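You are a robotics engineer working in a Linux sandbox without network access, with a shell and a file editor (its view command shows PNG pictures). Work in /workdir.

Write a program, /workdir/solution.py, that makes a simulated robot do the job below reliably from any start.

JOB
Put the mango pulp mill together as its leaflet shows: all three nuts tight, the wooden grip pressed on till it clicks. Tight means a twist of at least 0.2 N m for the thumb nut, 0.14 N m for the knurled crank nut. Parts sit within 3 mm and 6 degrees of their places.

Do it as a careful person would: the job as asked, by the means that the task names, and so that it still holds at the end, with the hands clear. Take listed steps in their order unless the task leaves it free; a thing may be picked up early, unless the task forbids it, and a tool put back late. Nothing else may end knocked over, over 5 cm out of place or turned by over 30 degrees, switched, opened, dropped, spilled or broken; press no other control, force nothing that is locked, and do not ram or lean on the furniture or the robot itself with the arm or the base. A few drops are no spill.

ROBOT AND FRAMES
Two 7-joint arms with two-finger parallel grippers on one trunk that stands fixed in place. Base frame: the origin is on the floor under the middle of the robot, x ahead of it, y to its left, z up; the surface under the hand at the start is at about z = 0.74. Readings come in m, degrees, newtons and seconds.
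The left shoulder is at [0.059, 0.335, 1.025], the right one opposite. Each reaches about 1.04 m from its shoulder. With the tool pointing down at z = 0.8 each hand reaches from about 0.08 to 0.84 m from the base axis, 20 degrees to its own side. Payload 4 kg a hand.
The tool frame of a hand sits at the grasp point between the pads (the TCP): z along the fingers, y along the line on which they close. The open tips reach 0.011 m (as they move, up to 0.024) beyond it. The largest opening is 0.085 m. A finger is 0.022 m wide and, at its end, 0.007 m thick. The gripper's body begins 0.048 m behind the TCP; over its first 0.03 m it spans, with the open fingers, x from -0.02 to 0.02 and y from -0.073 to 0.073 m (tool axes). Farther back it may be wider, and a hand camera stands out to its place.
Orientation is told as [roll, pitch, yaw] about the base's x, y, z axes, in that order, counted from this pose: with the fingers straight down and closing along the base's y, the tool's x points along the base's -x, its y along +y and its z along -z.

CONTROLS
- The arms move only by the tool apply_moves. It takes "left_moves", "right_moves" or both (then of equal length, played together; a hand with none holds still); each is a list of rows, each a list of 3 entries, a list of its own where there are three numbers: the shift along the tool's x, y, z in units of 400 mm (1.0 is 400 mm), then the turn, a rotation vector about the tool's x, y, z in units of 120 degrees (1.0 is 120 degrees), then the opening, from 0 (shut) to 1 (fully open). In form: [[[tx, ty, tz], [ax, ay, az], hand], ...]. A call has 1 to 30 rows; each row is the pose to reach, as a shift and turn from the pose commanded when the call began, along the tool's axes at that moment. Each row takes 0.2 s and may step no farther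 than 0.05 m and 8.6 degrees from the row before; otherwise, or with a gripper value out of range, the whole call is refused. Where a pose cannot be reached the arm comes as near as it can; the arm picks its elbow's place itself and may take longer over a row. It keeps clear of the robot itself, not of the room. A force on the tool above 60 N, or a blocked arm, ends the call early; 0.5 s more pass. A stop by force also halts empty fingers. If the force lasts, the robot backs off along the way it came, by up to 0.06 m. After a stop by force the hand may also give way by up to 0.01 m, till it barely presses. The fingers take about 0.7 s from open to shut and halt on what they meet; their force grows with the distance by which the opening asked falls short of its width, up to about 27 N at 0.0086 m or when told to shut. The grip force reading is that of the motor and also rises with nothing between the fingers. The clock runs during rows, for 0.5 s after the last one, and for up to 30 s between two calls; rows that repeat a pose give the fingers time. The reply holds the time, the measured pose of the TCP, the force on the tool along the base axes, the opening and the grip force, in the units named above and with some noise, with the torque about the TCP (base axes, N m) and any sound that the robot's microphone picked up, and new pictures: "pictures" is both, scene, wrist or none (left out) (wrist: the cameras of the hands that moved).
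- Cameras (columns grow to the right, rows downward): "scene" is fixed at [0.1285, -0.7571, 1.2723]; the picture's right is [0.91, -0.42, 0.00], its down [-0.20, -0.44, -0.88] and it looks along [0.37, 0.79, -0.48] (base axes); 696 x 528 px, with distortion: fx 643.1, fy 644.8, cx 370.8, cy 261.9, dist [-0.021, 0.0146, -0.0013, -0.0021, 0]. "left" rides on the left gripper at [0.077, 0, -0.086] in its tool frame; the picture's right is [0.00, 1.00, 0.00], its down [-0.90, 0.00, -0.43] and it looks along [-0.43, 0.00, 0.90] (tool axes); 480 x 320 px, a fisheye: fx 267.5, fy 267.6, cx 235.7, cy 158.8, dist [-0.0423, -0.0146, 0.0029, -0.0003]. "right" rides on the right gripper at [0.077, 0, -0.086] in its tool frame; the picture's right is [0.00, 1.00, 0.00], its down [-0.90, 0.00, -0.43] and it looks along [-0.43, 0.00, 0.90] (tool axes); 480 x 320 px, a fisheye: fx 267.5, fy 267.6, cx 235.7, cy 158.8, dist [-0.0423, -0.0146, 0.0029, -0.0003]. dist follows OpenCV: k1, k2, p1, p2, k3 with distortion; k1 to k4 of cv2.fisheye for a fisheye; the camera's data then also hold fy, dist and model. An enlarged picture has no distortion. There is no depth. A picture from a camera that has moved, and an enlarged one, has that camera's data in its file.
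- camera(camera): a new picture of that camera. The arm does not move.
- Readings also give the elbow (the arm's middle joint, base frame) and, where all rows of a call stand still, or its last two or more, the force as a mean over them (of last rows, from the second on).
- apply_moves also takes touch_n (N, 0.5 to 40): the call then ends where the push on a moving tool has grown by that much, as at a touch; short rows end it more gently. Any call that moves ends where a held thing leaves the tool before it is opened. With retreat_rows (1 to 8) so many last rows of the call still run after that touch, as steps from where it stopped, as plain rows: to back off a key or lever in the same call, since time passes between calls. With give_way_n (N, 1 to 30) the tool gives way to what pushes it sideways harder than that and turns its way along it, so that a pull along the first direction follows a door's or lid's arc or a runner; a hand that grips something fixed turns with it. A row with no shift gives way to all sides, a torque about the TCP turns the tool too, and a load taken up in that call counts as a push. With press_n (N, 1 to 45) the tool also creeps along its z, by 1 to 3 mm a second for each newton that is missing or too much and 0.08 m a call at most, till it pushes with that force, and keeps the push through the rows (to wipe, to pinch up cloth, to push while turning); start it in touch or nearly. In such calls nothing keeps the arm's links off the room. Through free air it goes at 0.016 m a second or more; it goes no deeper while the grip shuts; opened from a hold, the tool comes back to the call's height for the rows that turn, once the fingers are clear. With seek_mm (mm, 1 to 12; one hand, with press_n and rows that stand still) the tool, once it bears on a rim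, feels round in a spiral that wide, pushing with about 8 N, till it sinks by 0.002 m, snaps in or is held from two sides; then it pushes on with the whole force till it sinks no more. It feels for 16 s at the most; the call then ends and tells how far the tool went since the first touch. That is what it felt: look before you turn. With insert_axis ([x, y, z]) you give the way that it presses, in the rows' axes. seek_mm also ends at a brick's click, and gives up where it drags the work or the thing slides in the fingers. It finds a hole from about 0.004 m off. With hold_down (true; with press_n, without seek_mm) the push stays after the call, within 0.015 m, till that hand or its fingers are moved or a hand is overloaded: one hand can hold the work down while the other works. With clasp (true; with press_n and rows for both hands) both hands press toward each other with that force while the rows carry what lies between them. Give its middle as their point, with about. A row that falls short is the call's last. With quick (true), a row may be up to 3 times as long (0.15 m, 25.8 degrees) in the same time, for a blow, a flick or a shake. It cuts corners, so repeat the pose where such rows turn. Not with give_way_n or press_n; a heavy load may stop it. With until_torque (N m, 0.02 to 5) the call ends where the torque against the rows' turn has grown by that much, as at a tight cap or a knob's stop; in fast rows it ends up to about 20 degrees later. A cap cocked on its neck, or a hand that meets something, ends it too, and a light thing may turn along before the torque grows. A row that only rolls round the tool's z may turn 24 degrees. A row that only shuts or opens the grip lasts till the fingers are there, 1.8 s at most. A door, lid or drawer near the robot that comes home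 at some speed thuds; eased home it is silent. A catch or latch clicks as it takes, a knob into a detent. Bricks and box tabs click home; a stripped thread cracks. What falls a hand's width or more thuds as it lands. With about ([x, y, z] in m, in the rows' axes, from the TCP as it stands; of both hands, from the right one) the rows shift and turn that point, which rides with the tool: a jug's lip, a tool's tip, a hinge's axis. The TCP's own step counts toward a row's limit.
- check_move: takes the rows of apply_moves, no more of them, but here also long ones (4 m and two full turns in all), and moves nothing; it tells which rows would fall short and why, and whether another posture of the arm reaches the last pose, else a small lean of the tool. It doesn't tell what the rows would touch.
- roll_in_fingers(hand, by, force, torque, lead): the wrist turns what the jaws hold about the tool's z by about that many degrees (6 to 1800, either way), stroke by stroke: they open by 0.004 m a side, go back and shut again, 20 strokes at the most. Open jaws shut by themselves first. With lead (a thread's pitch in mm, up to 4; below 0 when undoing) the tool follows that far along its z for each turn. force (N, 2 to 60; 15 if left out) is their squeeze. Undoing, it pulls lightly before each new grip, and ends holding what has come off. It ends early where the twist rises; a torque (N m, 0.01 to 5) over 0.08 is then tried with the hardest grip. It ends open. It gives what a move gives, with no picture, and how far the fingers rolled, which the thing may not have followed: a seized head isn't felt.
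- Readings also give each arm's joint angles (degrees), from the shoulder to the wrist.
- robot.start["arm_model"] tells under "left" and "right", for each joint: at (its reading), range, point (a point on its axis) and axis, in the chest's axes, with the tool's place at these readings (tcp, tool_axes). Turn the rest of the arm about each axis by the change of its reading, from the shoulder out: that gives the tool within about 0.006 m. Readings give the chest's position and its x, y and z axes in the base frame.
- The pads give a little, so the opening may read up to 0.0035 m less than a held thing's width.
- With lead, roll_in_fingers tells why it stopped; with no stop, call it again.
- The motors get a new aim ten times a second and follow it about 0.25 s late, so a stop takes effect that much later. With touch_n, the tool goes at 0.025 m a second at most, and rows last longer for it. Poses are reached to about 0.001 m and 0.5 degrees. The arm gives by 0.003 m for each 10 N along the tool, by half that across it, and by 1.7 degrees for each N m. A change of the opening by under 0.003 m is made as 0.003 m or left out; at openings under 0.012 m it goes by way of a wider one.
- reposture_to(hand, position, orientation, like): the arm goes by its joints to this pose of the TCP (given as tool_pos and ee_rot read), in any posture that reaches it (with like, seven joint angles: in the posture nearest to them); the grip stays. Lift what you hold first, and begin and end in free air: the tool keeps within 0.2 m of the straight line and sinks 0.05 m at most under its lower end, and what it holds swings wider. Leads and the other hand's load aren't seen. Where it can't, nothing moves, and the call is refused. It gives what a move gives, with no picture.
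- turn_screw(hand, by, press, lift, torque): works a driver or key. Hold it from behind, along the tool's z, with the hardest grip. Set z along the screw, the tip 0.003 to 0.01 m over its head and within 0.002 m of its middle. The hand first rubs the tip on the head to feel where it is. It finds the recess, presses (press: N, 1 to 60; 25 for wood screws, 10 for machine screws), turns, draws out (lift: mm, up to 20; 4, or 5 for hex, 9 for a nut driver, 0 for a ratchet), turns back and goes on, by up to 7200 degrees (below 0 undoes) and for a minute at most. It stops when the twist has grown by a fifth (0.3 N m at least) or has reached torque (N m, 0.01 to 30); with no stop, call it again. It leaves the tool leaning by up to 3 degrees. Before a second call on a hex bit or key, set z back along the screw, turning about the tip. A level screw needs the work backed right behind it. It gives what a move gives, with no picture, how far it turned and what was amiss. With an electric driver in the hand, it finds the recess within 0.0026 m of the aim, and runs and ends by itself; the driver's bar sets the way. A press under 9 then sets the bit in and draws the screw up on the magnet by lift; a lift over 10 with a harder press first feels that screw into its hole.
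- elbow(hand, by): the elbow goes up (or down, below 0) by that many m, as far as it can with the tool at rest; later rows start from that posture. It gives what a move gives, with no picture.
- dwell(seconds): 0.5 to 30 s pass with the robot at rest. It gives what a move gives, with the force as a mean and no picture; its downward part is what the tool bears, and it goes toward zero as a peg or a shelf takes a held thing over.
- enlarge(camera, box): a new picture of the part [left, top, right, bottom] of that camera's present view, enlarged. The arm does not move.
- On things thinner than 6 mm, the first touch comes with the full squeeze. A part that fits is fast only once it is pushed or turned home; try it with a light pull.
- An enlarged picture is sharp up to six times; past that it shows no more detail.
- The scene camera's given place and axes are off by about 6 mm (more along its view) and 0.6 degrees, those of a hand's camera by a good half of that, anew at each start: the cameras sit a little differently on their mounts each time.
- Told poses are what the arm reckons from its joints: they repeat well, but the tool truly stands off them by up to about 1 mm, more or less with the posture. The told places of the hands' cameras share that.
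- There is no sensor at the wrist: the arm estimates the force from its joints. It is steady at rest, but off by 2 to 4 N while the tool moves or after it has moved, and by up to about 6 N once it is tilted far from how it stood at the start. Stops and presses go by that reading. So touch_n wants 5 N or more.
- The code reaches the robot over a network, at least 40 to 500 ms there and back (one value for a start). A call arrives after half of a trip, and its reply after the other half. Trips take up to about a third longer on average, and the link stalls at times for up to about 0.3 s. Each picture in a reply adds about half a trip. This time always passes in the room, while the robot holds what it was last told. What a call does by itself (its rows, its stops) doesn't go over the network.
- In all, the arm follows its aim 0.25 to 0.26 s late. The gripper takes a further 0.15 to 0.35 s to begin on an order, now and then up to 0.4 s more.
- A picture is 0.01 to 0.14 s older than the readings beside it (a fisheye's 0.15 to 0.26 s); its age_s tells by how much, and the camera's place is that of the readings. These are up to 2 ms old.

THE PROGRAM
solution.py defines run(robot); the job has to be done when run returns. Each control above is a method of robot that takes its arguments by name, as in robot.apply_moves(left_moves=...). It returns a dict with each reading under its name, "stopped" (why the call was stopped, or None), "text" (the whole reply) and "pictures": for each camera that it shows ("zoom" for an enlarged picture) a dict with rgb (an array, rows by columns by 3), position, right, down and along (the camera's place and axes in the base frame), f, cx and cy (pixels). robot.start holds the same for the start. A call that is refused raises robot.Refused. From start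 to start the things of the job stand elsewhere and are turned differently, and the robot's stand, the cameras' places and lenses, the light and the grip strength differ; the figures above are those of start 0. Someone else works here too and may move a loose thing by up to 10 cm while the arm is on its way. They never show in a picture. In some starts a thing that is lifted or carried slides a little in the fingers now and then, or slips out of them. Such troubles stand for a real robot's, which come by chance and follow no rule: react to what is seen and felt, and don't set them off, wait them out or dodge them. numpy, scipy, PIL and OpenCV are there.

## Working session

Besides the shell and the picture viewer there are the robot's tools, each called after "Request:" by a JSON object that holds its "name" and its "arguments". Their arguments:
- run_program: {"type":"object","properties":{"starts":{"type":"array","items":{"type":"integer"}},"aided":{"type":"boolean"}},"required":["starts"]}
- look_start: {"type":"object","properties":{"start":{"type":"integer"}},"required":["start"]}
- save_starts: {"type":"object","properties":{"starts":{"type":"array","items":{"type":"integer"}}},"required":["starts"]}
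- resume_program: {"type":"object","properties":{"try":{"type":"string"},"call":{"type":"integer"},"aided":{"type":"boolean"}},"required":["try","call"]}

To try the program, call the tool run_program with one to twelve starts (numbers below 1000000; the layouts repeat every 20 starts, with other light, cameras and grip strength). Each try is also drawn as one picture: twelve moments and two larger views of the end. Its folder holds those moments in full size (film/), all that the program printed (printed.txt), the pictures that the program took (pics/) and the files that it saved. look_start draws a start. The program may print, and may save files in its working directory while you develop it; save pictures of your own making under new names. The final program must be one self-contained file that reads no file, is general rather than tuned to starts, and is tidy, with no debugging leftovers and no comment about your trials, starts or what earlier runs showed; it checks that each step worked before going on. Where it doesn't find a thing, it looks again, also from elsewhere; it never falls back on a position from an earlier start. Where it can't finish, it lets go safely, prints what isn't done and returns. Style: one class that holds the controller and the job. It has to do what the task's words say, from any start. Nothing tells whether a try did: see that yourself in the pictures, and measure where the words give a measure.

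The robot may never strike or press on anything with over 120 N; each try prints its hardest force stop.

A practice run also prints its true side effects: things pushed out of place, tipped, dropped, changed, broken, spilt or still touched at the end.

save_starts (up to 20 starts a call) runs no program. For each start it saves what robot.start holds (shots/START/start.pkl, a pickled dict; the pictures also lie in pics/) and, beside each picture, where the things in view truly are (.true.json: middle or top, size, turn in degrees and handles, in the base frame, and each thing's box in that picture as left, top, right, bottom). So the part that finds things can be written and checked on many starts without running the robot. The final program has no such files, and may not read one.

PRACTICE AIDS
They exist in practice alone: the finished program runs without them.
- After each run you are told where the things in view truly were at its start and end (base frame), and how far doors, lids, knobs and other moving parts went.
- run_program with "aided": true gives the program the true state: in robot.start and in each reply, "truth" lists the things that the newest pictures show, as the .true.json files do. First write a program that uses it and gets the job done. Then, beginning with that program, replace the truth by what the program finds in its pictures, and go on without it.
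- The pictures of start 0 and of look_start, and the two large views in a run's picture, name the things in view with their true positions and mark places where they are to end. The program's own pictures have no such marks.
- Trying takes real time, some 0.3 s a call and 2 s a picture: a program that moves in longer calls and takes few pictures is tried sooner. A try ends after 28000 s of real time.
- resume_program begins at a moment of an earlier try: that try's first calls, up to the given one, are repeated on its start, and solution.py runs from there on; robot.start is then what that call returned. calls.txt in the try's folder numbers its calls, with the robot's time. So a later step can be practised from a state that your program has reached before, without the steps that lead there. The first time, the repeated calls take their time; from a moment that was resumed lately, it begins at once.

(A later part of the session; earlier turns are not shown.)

View /workdir/v/a.png

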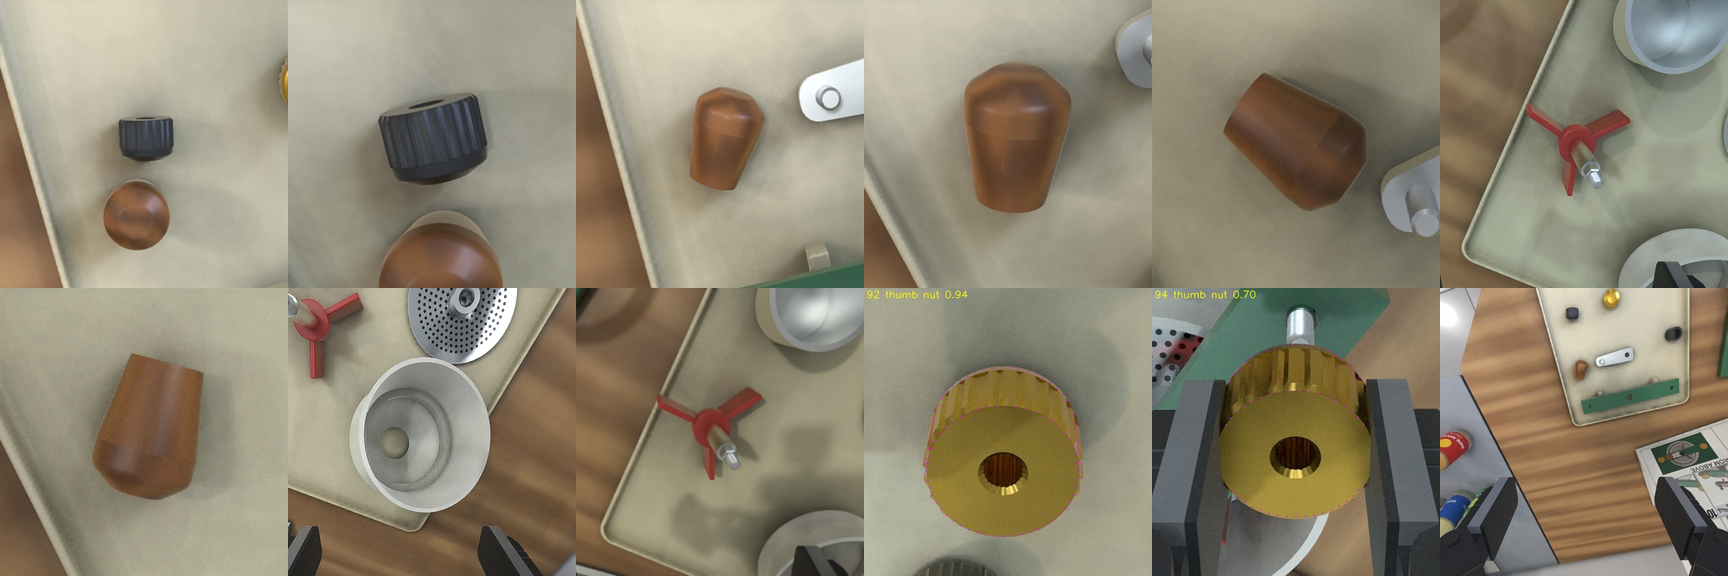

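```bash
cd /workdir; ls; ls dev src runs | head -120; cat src/d_job.py
```

```text
__pycache__
build.sh
dev
last.sh
mont.py
old
pics
runs
shots
solution.py
src
start0
v
dev:
cal_a.py
cal_b.py
dbg.py
dims.py
e1.py
e2.py
e3.py
e4.py
fcal.npy
fing.py
fing2.py
fing3.py
fing4.py
fit0.py
held_stats.py
ld.py
lib0.py
m1.py
m2.py
m3.py
meas.py
mock.py
p.py
refit.py
t1.py
t_spot.py
x1.py
x2.py
x3.py
x4.py
x5.py
x6.py
x7.py
y1.py
z1.py

runs:
002_start0
003_start0
004_start0
005_start0
006_start0
006_start12
006_start9
007_start0
008_start0
009_start0
010_start0
011_start0
012_start0
013_start0
014_start0
015_start0
016_start0
017_start1
017_start10
017_start13
017_start16
017_start18
017_start19
017_start2
017_start3
017_start4
017_start7
017_start8
017_start9
018_start19
018_start20
018_start25
018_start26
018_start34
018_start37
019_start9

src:
a_geom.py
b_parts.py
c_eyes.py
d_job.py


class Failed(Exception):
    """A step did not work."""


class Lost(Failed):
    """A part is neither in the hand nor in its seat; it can be looked for and taken again."""


OPEN = 85.0
LOOKOUT = 1070.0
SHOULDERS = {hand: np.array([59.0, 335.0 * side]) for hand, side in SIDE.items()}


def seat_at(z, x=0.0, yaw=0.0):
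    return Pose.upright((x, 0, z), yaw)


class MillJob:
    """The controller and the job."""

    def __init__(self, robot):
        self.robot = robot
        self.reading = robot.start
        self.lens = {hand: robot.start['pictures'][hand] for hand in SIDE}
        self.mount = {hand: self.tool(hand).inv() @ camera_pose(self.lens[hand]) for hand in SIDE}
        self.opening = {hand: OPEN for hand in SIDE}
        self.held = {hand: None for hand in SIDE}  # a part and its pose in the tool's frame
        self.taken_at = {}                         # the tool's pose at each hand's last pick
        self.stand = None
        self.lettering = 0.0                       # above 0 if the stand's lettering lies on its -y side
        self.mounted = []                          # parts and their poses in the stand's frame
        self.loose = []                            # parts and where they were last seen
        self.clicked = False

    # ---- Moving ----

    def call(self, control, **arguments):
        reply = getattr(self.robot, control)(**arguments)
        if 'left_tool_pos' in reply:
            self.reading = reply
            self.clicked |= any(sound in str(reply.get('heard')) for sound in ('snap', 'click'))
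        return reply

    def tool(self, hand):
        roll, pitch, yaw = self.reading[hand + '_ee_rot']
        return Pose.tool(np.array(self.reading[hand + '_tool_pos']) * 1000, yaw, pitch, roll)

    def width(self, hand):
        return self.reading[hand + '_opening'] * 1000

    def turn_to(self, hand, goal):
        """The tool's yaw, pitch and roll, and their changes up to goal by the way round that the wrist can go."""
        now, then = (Rotation.from_matrix(pose.R @ FINGERS_DOWN).as_euler('xyz', degrees=True)[::-1]
                     for pose in (self.tool(hand), goal))
        turn = wrap(then - now)
        if abs(turn[0]) > 5:
            wound, middle = SIDE[hand] * (150 - self.reading[hand + '_joint angles'][6]), SIDE[hand] * 145
            turn[0] = middle + wrap(then[0] - middle) - wound - wrap(now[0] - wound)
        return now, turn

    def play(self, hand, poses, **options):
        """One call of apply_moves that takes the tool through poses."""
        back = self.tool(hand).inv()
        rows = [[(step.p / 400).tolist(), (Rotation.from_matrix(step.R).as_rotvec(degrees=True) / 120).tolist(),
                 float(np.clip(self.opening[hand] / OPEN, 0, 1))] for step in (back @ pose for pose in poses)]
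        reply = self.call('apply_moves', **{hand + '_moves': rows}, pictures='none', **options)
        if self.held[hand]:
            part = self.held[hand][0]
            if reply['stopped'] and not options:
                self.call('dwell', seconds=0.8)
            if self.width(hand) < part.width - 3:
                self.held[hand] = None
                raise Lost(f'the {part.name} slipped out of the hand')
        if reply['stopped'] and not options:
            raise Lost(f'the {hand} hand was stopped: {reply["stopped"]}')
        return reply

    def move(self, hand, goal, stride=45.0, rest=0, **options):
        """Moves the tool straight to goal, by stride mm a row at the most, and rests there for some rows.

        Tells whether a touch ended the move.
        """
        while True:
            start = self.tool(hand)
            angles, turn = self.turn_to(hand, goal)
            need = max(np.linalg.norm(goal.p - start.p) / stride, np.abs(turn).sum() / 8.0, 1e-3)
            share = min(1.0, 25 / need)
            speeds = np.ones(int(np.ceil(need * share - 1e-6)))
            if stride > 5 and need > 0.3:
                speeds = np.r_[0.3, 0.7, speeds[2:], 0.7, 0.3]
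            shares = np.r_[np.cumsum(speeds) / speeds.sum(), np.ones(rest if share == 1 else 0)] * share
            poses = [Pose.tool(start.p + s * (goal.p - start.p), *(angles + s * turn)) for s in shares]
            if self.play(hand, poses, **options)['stopped']:
                return True
            miss = poses[-1].inv() @ self.tool(hand)
            if np.linalg.norm(miss.p) > 45 or Rotation.from_matrix(miss.R).magnitude() > np.radians(25):
                raise Failed(f'the {hand} arm cannot reach its goal')
            if share == 1:
                return False

    def settle(self, hand, goal, within=0.5):
        """Moves to goal and corrects for the joints' friction till the tool is this near."""
        for _ in range(5):
            miss = goal.p - self.tool(hand).p
            turn = Rotation.from_matrix(goal.R @ self.tool(hand).R.T).as_rotvec(degrees=True)
            if np.linalg.norm(miss[:2]) < within and abs(miss[2]) < 1.2 and np.abs(turn).max() < within + 0.1:
                return
            self.move(hand, goal.shifted(-0.35 * miss * (np.linalg.norm(miss) < 1.5)), stride=15, rest=2)
        if np.linalg.norm(goal.p - self.tool(hand).p) > 4:
            raise Failed(f'the {hand} arm cannot reach its goal')

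    def set_opening(self, hand, opening):
        self.opening[hand] = opening
        self.play(hand, [self.tool(hand)] * 2)

    def let_go(self, hand, gap):
        self.held[hand] = None
        self.set_opening(hand, min(OPEN, self.width(hand) + gap))

    def rise(self, hand, by):
        self.move(hand, self.tool(hand).shifted(by * UP), stride=25, rest=2)

    def travel(self, hand, goal):
        """Rises till the hand and its load clear the mill, crosses over and comes down to goal."""
        here = self.tool(hand)
        top = max([STUD_TOP] + [pose.p[2] + part.height for part, pose in self.mounted])
        height = TABLE + top + 18 + (self.held[hand][1].p[2] if self.held[hand] else 25)
        if here.p[2] < height - 5:
            self.move(hand, Pose([*here.p[:2], height], here.R))
        if height > goal.p[2] + 5:
            self.move(hand, Pose([*goal.p[:2], height], goal.R))
        self.move(hand, goal, rest=3)

    def lookout(self, hand, x=400.0, y=290.0):
        """Takes the hand high over a place; y counts toward its own side."""
        self.travel(hand, Pose.tool([x, SIDE[hand] * y, LOOKOUT], SIDE[hand] * 15))

    def sweep(self, hand, centre, angle, **options):
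        """Swings the tool about the vertical through centre."""
        pivot, count = Pose(centre), int(min(26, abs(angle) / 1.5)) + 1
        start = pivot.inv() @ self.tool(hand)
        shares = np.r_[np.arange(1, count + 1) / count, 1, 1]
        self.play(hand, [pivot @ Pose.upright((0, 0, 0), angle * s) @ start for s in shares], **options)

    # ---- Seeing ----

    def snap(self, hand, centre, half):
        """An enlarged picture about a direction of the hand's camera; both are tangents of angles."""
        lens = self.lens[hand]
        ends = np.array([centre - np.array([half, 0]), centre + np.array([half, 0])])
        radius = np.linalg.norm(ends, axis=1, keepdims=True) + 1e-9
        angle = np.arctan(radius)
        bent = angle * (1 + sum(k * angle ** (2 * i + 2) for i, k in enumerate(lens['dist'])))
        (left, top), (right, bottom) = ends / radius * bent * lens['f'] + [lens['cx'], lens['cy']]
        rows, columns = lens['rgb'].shape[:2]
        row = np.clip((top + bottom) / 2, 12, rows - 12)
        frame = [np.clip(left, 0, columns - 40), row - 12, np.clip(right, 40, columns), row + 12]
        return self.call('enlarge', camera=hand, box=[int(round(v)) for v in frame])['pictures']['zoom']

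    def view(self, hand, centre=(0, -0.05), half=0.75):
        tool = self.tool(hand)
        return View(self.snap(hand, np.array(centre), half), tool @ self.mount[hand], tool, self.width(hand))

    def look_at(self, hand, solids, pose, margin):
        """A view that takes in these solids with a margin."""
        camera = self.tool(hand) @ self.mount[hand]
        rays = camera.inv()(outline_points([(solids, pose)], camera.p))
        depth = np.maximum(rays[:, 2:], 30)
        low = np.clip(((rays[:, :2] - margin) / depth).min(0), [-1.0, -0.9], 0.7)
        high = np.clip(((rays[:, :2] + margin) / depth).max(0), -0.7, [1.0, 0.9])
        return self.view(hand, (low + high) / 2, np.clip((high - low).max() / 2, 0.15, 0.85))

    def calibrate(self, hand):
        """Finds how the hand's camera sits on its mount, by how the open gripper shows in it."""
        for x, y in ((400, 290), (460, 290), (340, 290), (400, 180)):
            self.lookout(hand, x, y)
            fit = fit_mount(self.snap(hand, np.array([0, 0.4]), 0.6), self.mount[hand], self.width(hand))
            if fit.support > 0.8:
                self.mount[hand] = fit.pose
                return
        raise Failed(f'the {hand} camera could not be calibrated')

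    def bodies(self, hand=None, without=None):
        """The stand, what is mounted on it, and what the hand holds."""
        found = [(STAND, self.stand)] + [(part, self.stand @ pose) for part, pose in self.mounted]
        if hand and self.held[hand]:
            found.append((self.held[hand][0], self.tool(hand) @ self.held[hand][1]))
        return [(part.solids, pose) for part, pose in found if part is not without]

    def placed(self, wanted):
        return self.stand @ next(pose for part, pose in self.mounted if part is wanted)

    def locate(self, hand, solids, pose, span, spread, others, turn=0):
        """Looks for solids within span and turn of pose, and fits them."""
        view = self.look_at(hand, solids, pose, span + 4)
        pose = slide_search(view, solids, pose, span, others, turns=np.arange(-turn, turn + 0.1, 2))
        return fit_edges([view], solids, pose, spread, others)

    def inspect(self, hand, part, pose, span):
        """The pose of a loose part that stands within span of pose, or None."""
        view, others = self.look_at(hand, part.solids, pose, span + 4), self.bodies()
        fits = {}
        for kind in LOOK_ALIKE if part in LOOK_ALIKE else [part]:
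            near = slide_search(view, kind.solids, pose, span, others, turns=np.arange(-6, 7, 2) if kind.period else [0])
            fits[kind] = fit_edges([view], kind.solids, near, [3, 3, 2, 0, 0, 3 * bool(kind.period)], others)
        if fits[part].support < max(0.55, *(fit.support for fit in fits.values())):
            return None
        pose = fits[part].pose
        level = min((part.rest, TRAY, TABLE), key=lambda z: abs(z - pose.p[2]))
        pose = pose.shifted(view.along_sight(pose.p + part.face * UP, level - pose.p[2]))
        return fit_edges([view], part.solids, pose, [2, 2, 0, 0, 0, 2 * bool(part.period)], others).pose

    def survey(self, wanted):
        """Finds the hand's loose parts, from one lookout after another till the wanted one is among them."""
        hand = wanted.hand
        self.loose = [(part, pose) for part, pose in self.loose if part.hand != hand]
        missing = [part for part in PARTS[len(self.mounted):] if part.hand == hand]
        x = float(np.clip(self.stand.p[0] - 30, 390, 580))
        for place in ((x, 290), (x + 70, 230), (x - 90, 290), (x, 430), (x, 120), (380, 0), (540, 40), (280, 400)):
            self.lookout(hand, *place)
            view = self.view(hand)
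            for part in dict.fromkeys(missing):
                for guess in spot(view, part, self.bodies()):
                    if part in missing and all(np.linalg.norm(guess.p - pose.p) > 20 for _, pose in self.loose):
                        pose = self.inspect(hand, part, guess, 9)
                        if pose:
                            self.loose.append((part, pose))
                            missing.remove(part)
            if any(part is wanted for part, _ in self.loose):
                return
        raise Failed(f'the {wanted.name} was not found')

    def match_stand(self, hand, pose, span):
        """Fits the stand near pose and takes that as its place if the picture bears it out."""
        before, self.stand = self.stand, pose
        view = self.look_at(hand, STAND.solids, pose, span + 4)
        others = self.bodies(hand, without=STAND)
        pose = slide_search(view, STAND.solids, pose, span, others, turns=np.arange(-4, 5, 2) if span > 5 else [0])
        fit = fit_edges([view], STAND.solids, pose, [3, 3, 0, 0, 0, 2], others)
        self.stand = fit.pose if fit.support > 0.5 else before
        if fit.support > 0.5 and not self.mounted:
            self.lettering += lettering(view, self.stand, self.bodies(hand))
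        return fit.support > 0.5

    def find_stand(self, hand):
        for place in ((430, 60), (560, 100), (340, 40), (480, -30), (480, 200)):
            self.lookout(hand, *place)
            for guess in spot(self.view(hand), STAND):
                yaw = self.stand.yaw + wrap(guess.yaw - self.stand.yaw, 180) if self.stand else guess.yaw
                if self.match_stand(hand, Pose.upright(guess.p, yaw), 16) and self.match_stand(hand, self.stand, 3):
                    return
        raise Failed('the stand was not found')

    def stand_stayed(self, hand):
        """Looks at the stand again, finds it anew if it has been moved, and tells whether it had stayed."""
        if self.match_stand(hand, self.stand, 4):
            return True
        self.find_stand(hand)
        return False

    def see_held(self, hand):
        """Fits the held part; its depth and tilt are let go only if it has clearly slid in the fingers."""
        part, held = self.held[hand]
        tool, spin = self.tool(hand), 2 * bool(part.period)
        pose, pivot = tool @ held, held.inv()([0, 0, 15])
        view = self.look_at(hand, part.solids, pose, 10)
        firm = fit_edges([view], part.solids, pose, [1.5, 1.5, 0.1, 0.3, 0.3, spin], pivot=pivot)
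        slid = fit_edges([view], part.solids, pose, [3, 3, 4, 5, 5, spin], pivot=pivot, reaches=(5, 3, 1.6, 1.0, 0.6, 0.4))
        best = slid if slid.support > firm.support + 0.08 else firm
        if best.support > 0.3:
            self.held[hand] = (part, tool.inv() @ best.pose)
< truncated lines 368-434 >
..._in above it.
        aim looks at what the part goes on, and gives the true target for the expected one.
        """
        hand = part.hand
        self.take(part)
        for _ in range(4):
            goal = self.tool_for(hand, self.stand @ seat, yaw)
            self.travel(hand, goal.shifted(hover * UP).nudged([0, aside, 0, 0, 0, 0]))
            if not self.stand_stayed(hand):
                continue
            self.see_held(hand)
            target = aim(self.stand @ seat) if aim else self.stand @ seat
            goal = self.tool_for(hand, target, yaw)
            if np.linalg.norm((goal.p - self.tool(hand).p)[:2]) > 3:
                self.move(hand, goal.shifted(hover * UP), stride=25)
            self.settle(hand, goal.shifted((lead_in + 2.5) * UP), 0.5 if hand == RIGHT else 1.0)
            if self.lower(hand, goal, slack):
                return
        raise Failed(f'the {part.name} would not go into its seat')

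    def leave(self, part, seat, gap=12.0, rise=60.0):
        """Lets go of the part, draws back and checks that it sits in its seat."""
        hand = part.hand
        if self.held[hand]:
            self.let_go(hand, gap)
        self.rise(hand, rise)
        spread = [3, 3, 1.5, 3, 3, 5 * bool(part.period)]
        fit = self.locate(hand, part.solids, self.stand @ seat, 4, spread, self.bodies(), 8 * bool(part.period))
        miss = (self.stand @ seat).inv() @ fit.pose
        if fit.support < 0.45:
            raise Lost(f'the {part.name} is not in its seat')
        if np.linalg.norm(miss.p) > 4 or miss.tilt > 6:
            self.loose.insert(0, (part, fit.pose))
            raise Lost(f'the {part.name} sits askew')
        self.mounted.append((part, Pose(seat.p, (self.stand.inv() @ fit.pose).R)))

    def aim_at_stud(self, target):
        """The target of a nut, from the end of the stud that it goes on."""
        fit = self.locate(RIGHT, STUD_END, target.shifted(COUNTERBORE * UP), 2.5, [1.5, 1.5, 0, 0, 0, 0], self.bodies(RIGHT))
        return fit.pose.shifted(-COUNTERBORE * UP) if fit.support > 0.6 else target

    def see_paddle(self):
        pose = self.stand @ Pose.upright((0, 0, PADDLE_SEAT), self.placed(PADDLE).yaw - self.stand.yaw)
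        fit = self.locate(RIGHT, PADDLE.solids, pose, 1, [0.7, 0.7, 0, 1.5, 1.5, 5], self.bodies(RIGHT, without=PADDLE), 12)
        return fit.pose if fit.support > 0.45 else pose

    def see_crank(self, yaw, droop=0.0):
        """The crank's pose on the shaft, expected near this yaw and drooping by about droop."""
        pose = (self.stand @ seat_at(CRANK_SEAT, yaw=yaw - self.stand.yaw)).nudged([0, 0, 0, 0, droop, 0], pivot=(5, 0, 0))
        view, others = self.look_at(RIGHT, CRANK.solids, pose, 14), self.bodies(RIGHT, without=CRANK)
        turns = [Pose.upright(self.stand.p, turn) @ Pose(-self.stand.p) @ pose for turn in np.arange(-14, 15, 2.0)]
        pose = max(turns, key=lambda turned: edge_score(view, CRANK.solids, turned, others))
        return fit_edges([view], CRANK.solids, pose, [1, 1, 0.2 + droop / 10, 2, 1 + droop / 2, 4], others,
                         reaches=(4, 2.5, 1.6, 1.0, 0.6, 0.4) if droop else (1.6, 1.0, 0.6, 0.4))

    def screw(self, part, lowest, torque, least):
        """Runs the nut that sits on its stud down and tightens it to torque, or at least till it bears least."""
        axis = (self.tool(RIGHT) @ self.held[RIGHT][1]).p
        height, lowest = axis[2], TABLE + lowest
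        self.let_go(RIGHT, 8)
        rolled = 0.0
        for _ in range(9):
            self.settle(RIGHT, part.grasp(Pose([*axis[:2], max(lowest, height - rolled / 360)]), self.tool(RIGHT).yaw), 0.7)
            run_down = rolled < 2900
            reply = self.call('roll_in_fingers', hand=RIGHT, lead=1.0, torque=torque if run_down else least,
                              by=max(180.0, 2900 - rolled) if 1100 < rolled < 2900 else 1100.0)
            self.opening[RIGHT] = self.width(RIGHT)
            rolled += reply.get('fingers rolled', 0.0)
            if 'nothing' in str(reply['stopped']):
                raise Lost(f'the {part.name} came off its stud')
            if 'twist' in str(reply['stopped']) and rolled > 1700:
                return
        raise Failed(f'the {part.name} did not get tight')

    # ---- The job ----

    def between_posts(self):
        """A yaw of the left tool at which its fingers and camera pass between the posts."""
        return (self.stand.yaw + 35) % 90 + 10

    def crank_heading(self):
        """Where the crank has to point for the left hand to hold it from the side."""
        return float(np.degrees(np.arccos(np.clip((400 - self.stand.p[0]) / 368, -0.55, 0.1))))

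    def overreach(self, shift=0.0):
        """How far the work on the stand lies beyond easy reach, if the stand stood nearer by shift."""
        places = self.stand([(0, 0, 0), (-POST_X, 0, 0), (POST_X, 0, 0)])[:, :2] - (shift, 0)
        return np.linalg.norm(places - [SHOULDERS[LEFT], SHOULDERS[RIGHT], SHOULDERS[RIGHT]], axis=1).max() - 665

    def set_up_stand(self):
        """Finds the stand and draws it nearer by its ring if the arms could not work on it."""
        self.calibrate(RIGHT)
        self.calibrate(LEFT)
        self.find_stand(LEFT)
        for _ in range(4):
            if self.overreach() < 0:
                return
            hand = LEFT if self.stand.p[1] > 20 else RIGHT
            self.lookout(LEFT)
            posts = outline_points([(STAND.solids[3:], self.stand)], 1e5 * UP)
            grasps = [STAND.grasp(self.stand, 90 + turn).nudged([0, 0, 0, 0, 0, 180 * (hand == RIGHT)])
                      for turn in sorted(range(-90, 91, 10), key=abs)]
            grasp = self.stand.inv() @ max(grasps, key=lambda tool: min(8, clearance(tool, 26, posts)))
            self.opening[hand] = 26
            self.travel(hand, (self.stand @ grasp).shifted(35 * UP))
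            if self.stand_stayed(hand):
                self.settle(hand, (self.stand @ grasp).shifted(18 * UP), 1.5)
                if not self.move(hand, self.stand @ grasp, stride=4, touch_n=9):
                    self.set_opening(hand, 0)
                    shift = next(shift for shift in range(10, 400, 5) if self.overreach(shift) < -15)
                    self.move(hand, self.tool(hand).shifted([-shift, 0, 0]), stride=4, touch_n=25)
                    self.set_opening(hand, 26)
            self.lookout(hand)
            self.find_stand(LEFT)
        raise Failed('the stand is out of reach')

    def mount_cup(self):
        self.put(CUP, seat_at(CUP_SEAT), self.between_posts(), hover=110, lead_in=8, slack=5.5)
        self.leave(CUP, seat_at(CUP_SEAT), gap=5, rise=130)

    def mount_hopper(self):
        self.put(HOPPER, seat_at(HOPPER_SEAT), self.between_posts(), hover=50, lead_in=12, slack=3.5)
        self.leave(HOPPER, seat_at(HOPPER_SEAT), gap=16, rise=90)

    def mount_sieve(self):
        self.put(SIEVE, seat_at(SIEVE_SEAT), self.between_posts(), hover=60, lead_in=10)
        self.leave(SIEVE, seat_at(SIEVE_SEAT), rise=90)

    def mount_paddle(self):
        seat = seat_at(PADDLE_SEAT, yaw=self.crank_heading() - self.stand.yaw)
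        self.put(PADDLE, seat, 75, hover=45, lead_in=15)
        self.leave(PADDLE, seat, gap=16, rise=70)
        self.lookout(LEFT, y=340)

    def mount_sleeve(self):
        seat = seat_at(PADDLE_SEAT + HUB_TOP)
        self.put(SLEEVE, seat, -50, hover=78, lead_in=60,
                 aim=lambda target: Pose([*self.see_paddle()([0, 0, SHOULDER])[:2], target.p[2]]))
        self.leave(SLEEVE, seat, rise=80)

    def mount_bridge(self):
        self.put(BRIDGE, seat_at(POST_TOP), -95, hover=50, lead_in=20, aside=45)
        self.leave(BRIDGE, seat_at(POST_TOP), rise=70)

    def mount_thumb_nut(self, x):
        self.put(THUMB_NUT, seat_at(STUD_TOP - COUNTERBORE, x), -60, hover=28, lead_in=COUNTERBORE, aim=self.aim_at_stud)
        self.screw(THUMB_NUT, BRIDGE_TOP, torque=0.3, least=0.23)
        self.leave(THUMB_NUT, seat_at(BRIDGE_TOP, x), rise=50)

    def mount_crank(self):
        """Sets the crank on the shaft's hexagon, over one of the blades."""
        def over_blade(target):
            paddle = self.see_paddle()
            return Pose.upright([*paddle([0, 0, SHOULDER])[:2], target.p[2]], target.yaw + wrap(paddle.yaw - target.yaw, 120))

        heading = self.crank_heading()
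        heading += wrap(self.placed(PADDLE).yaw - heading, 120)
        self.put(CRANK, seat_at(CRANK_SEAT, yaw=heading - self.stand.yaw), heading, hover=45, lead_in=20, aim=over_blade)
        heading = (self.tool(RIGHT) @ self.held[RIGHT][1]).yaw
        self.let_go(RIGHT, 12)
        self.rise(RIGHT, 50)
        self.note_crank(heading, droop=9)

    def note_crank(self, yaw, droop=0.0):
        """Checks that the crank is on the shaft, and notes and gives its pose."""
        fit = self.see_crank(yaw, droop)
        if fit.support < 0.5:
            raise Lost('the crank is not on the shaft')
        others = [(part, pose) for part, pose in self.mounted if part is not CRANK]
        self.mounted = others + [(CRANK, self.stand.inv() @ fit.pose)]
        return fit.pose

    def mount_crank_nut(self):
        """Screws the knurled nut on while the left hand keeps the crank from turning, its fingers astride the pin."""
        shaft_top = PADDLE_SEAT + SHAFT_TOP
        self.put(CRANK_NUT, seat_at(shaft_top - COUNTERBORE), -60, hover=28, lead_in=COUNTERBORE, aim=self.aim_at_stud)
        heading = self.placed(CRANK).yaw
        tips = self.stand.p + polar(PIN_X - 6, heading, CRANK_TOP + 13.5)
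        fork = Pose.tool(tips, heading + 180, -75).nudged([0, 0, -tip_reach(10), 0, 0, 0])
        out = polar(1, heading)
        raised, parked = Pose([*(fork.p + 130 * out)[:2], 1060], fork.R), Pose.tool([400, 340, LOOKOUT], heading + 180)
        self.opening[LEFT] = 30
        self.move(LEFT, parked)
        self.move(LEFT, raised)
        try:
            self.move(LEFT, fork.shifted(70 * out))
            self.settle(LEFT, fork.shifted(25 * out), 1.5)
            self.move(LEFT, fork, stride=4, touch_n=8)
            self.set_opening(LEFT, 11)
            self.screw(CRANK_NUT, CRANK_TOP, torque=0.25, least=0.18)
        finally:
            self.set_opening(LEFT, 30)
            self.move(LEFT, fork.shifted(80 * out), stride=15)
            self.move(LEFT, raised)
            self.move(LEFT, parked)
        self.mounted[-1] = (CRANK, seat_at(CRANK_SEAT, yaw=heading - self.stand.yaw))
        self.leave(CRANK_NUT, seat_at(CRANK_TOP), rise=50)

    def mount_grip(self):
        """Slides the grip on the pin and presses on its top with the shut fingers till it clicks."""
        def on_pin(target):
            return Pose(self.note_crank(heading)([PIN_X, 0, 9]))

        heading = self.placed(CRANK).yaw
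        self.clicked = False
        self.put(GRIP, self.stand.inv() @ Pose(self.placed(CRANK)([PIN_X, 0, 9])), heading, hover=46, lead_in=PIN_LENGTH,
                 slack=4.5, aim=on_pin)
        foot = (self.tool(RIGHT) @ self.held[RIGHT][1]).p
        over = Pose.tool(foot + (GRIP.height + tip_reach(0)) * UP, heading)
        self.let_go(RIGHT, 12)
        self.move(RIGHT, over.shifted(8 * UP), stride=15)
        self.set_opening(RIGHT, 0)
        self.move(RIGHT, over.shifted(-9 * UP), stride=1.5, touch_n=7)
        for force in (20, 30, 38, 45, 45):
            if not self.clicked:
                self.play(RIGHT, [self.tool(RIGHT)] * 8, press_n=force)
        self.centre_play()
        self.opening[RIGHT] = 34
        self.rise(RIGHT, 45)
        if not self.clicked:
            raise Failed('the grip did not click')
        self.mounted.append((GRIP, self.stand.inv() @ Pose(self.note_crank(heading)([PIN_X, 0, 9]))))

    def centre_play(self):
        pass

    def set_crank_along_bridge(self):
        """Turns the finished crank by its nut till it lies along the bridge, as the leaflet shows it from above."""
        goal = self.stand.yaw + 180 * (self.lettering < 0)
        for _ in range(4):
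            heading = self.placed(CRANK).yaw
            turn = np.clip(wrap(goal - heading), -130, 130)
            if abs(turn) < 2:
                return
            yaw = -140 - turn / 2 + wrap(heading + 140 + turn / 2, 180)
            grasp = CRANK_NUT.grasp(self.stand @ seat_at(CRANK_TOP + 2), yaw)
            self.opening[RIGHT] = 34
            self.travel(RIGHT, grasp.shifted(45 * UP))
            self.settle(RIGHT, grasp.shifted(18 * UP), 1.0)
            self.move(RIGHT, grasp, stride=4, touch_n=9)
            self.set_opening(RIGHT, 0)
            self.sweep(RIGHT, self.tool(RIGHT).p, turn)
            self.set_opening(RIGHT, 34)
            self.rise(RIGHT, 55)
            self.mounted = [(part, pose) for part, pose in self.mounted if part is not GRIP]
            self.mounted.append((GRIP, seat_at(0, yaw=heading + turn - self.stand.yaw) @ seat_at(CRANK_TOP, PIN_X)))
            self.note_crank(heading + turn)
        raise Failed('the crank does not lie along the bridge')

    def clear_hands(self):
        """Sets down what a hand still holds, where it was taken, and draws both hands back."""
        for hand in SIDE:
            try:
                if self.held[hand]:
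                    self.travel(hand, self.taken_at[hand].shifted(12 * UP))
                    self.move(hand, self.taken_at[hand].shifted(-8 * UP), stride=1.5, touch_n=7)
                    self.let_go(hand, 12)
                self.lookout(hand, y=340)
            except (Failed, self.robot.Refused) as trouble:
                print(f'The {hand} hand could not be drawn back: {trouble}.')

    def attempt(self, step):
        """Does a step, and again from its start if its part gets lost on the way."""
        for tries_left in (3, 2, 1, 0):
            try:
                return step()
            except Lost:
                if not tries_left:
                    raise

    def steps(self):
        return [('stand', self.set_up_stand), ('cup', self.mount_cup), ('hopper', self.mount_hopper),
                ('sieve', self.mount_sieve), ('paddle', self.mount_paddle), ('sleeve', self.mount_sleeve),
                ('bridge', self.mount_bridge), ('first thumb nut', lambda: self.mount_thumb_nut(-POST_X)),
                ('second thumb nut', lambda: self.mount_thumb_nut(POST_X)), ('crank', self.mount_crank),
                ('crank nut', self.mount_crank_nut), ('grip', self.mount_grip),
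                ('turning the crank along the bridge', self.set_crank_along_bridge)]

    def run(self):
        steps = self.steps()
        try:
            while steps:
                self.attempt(steps[0][1])
                steps.pop(0)
            print('The mill is put together.')
        except (Failed, self.robot.Refused) as trouble:
            print(f'Stopped because {trouble}. Not done: {", ".join(name for name, _ in steps)}.')
        self.clear_hands()


def run(robot):
    MillJob(robot).run()
```

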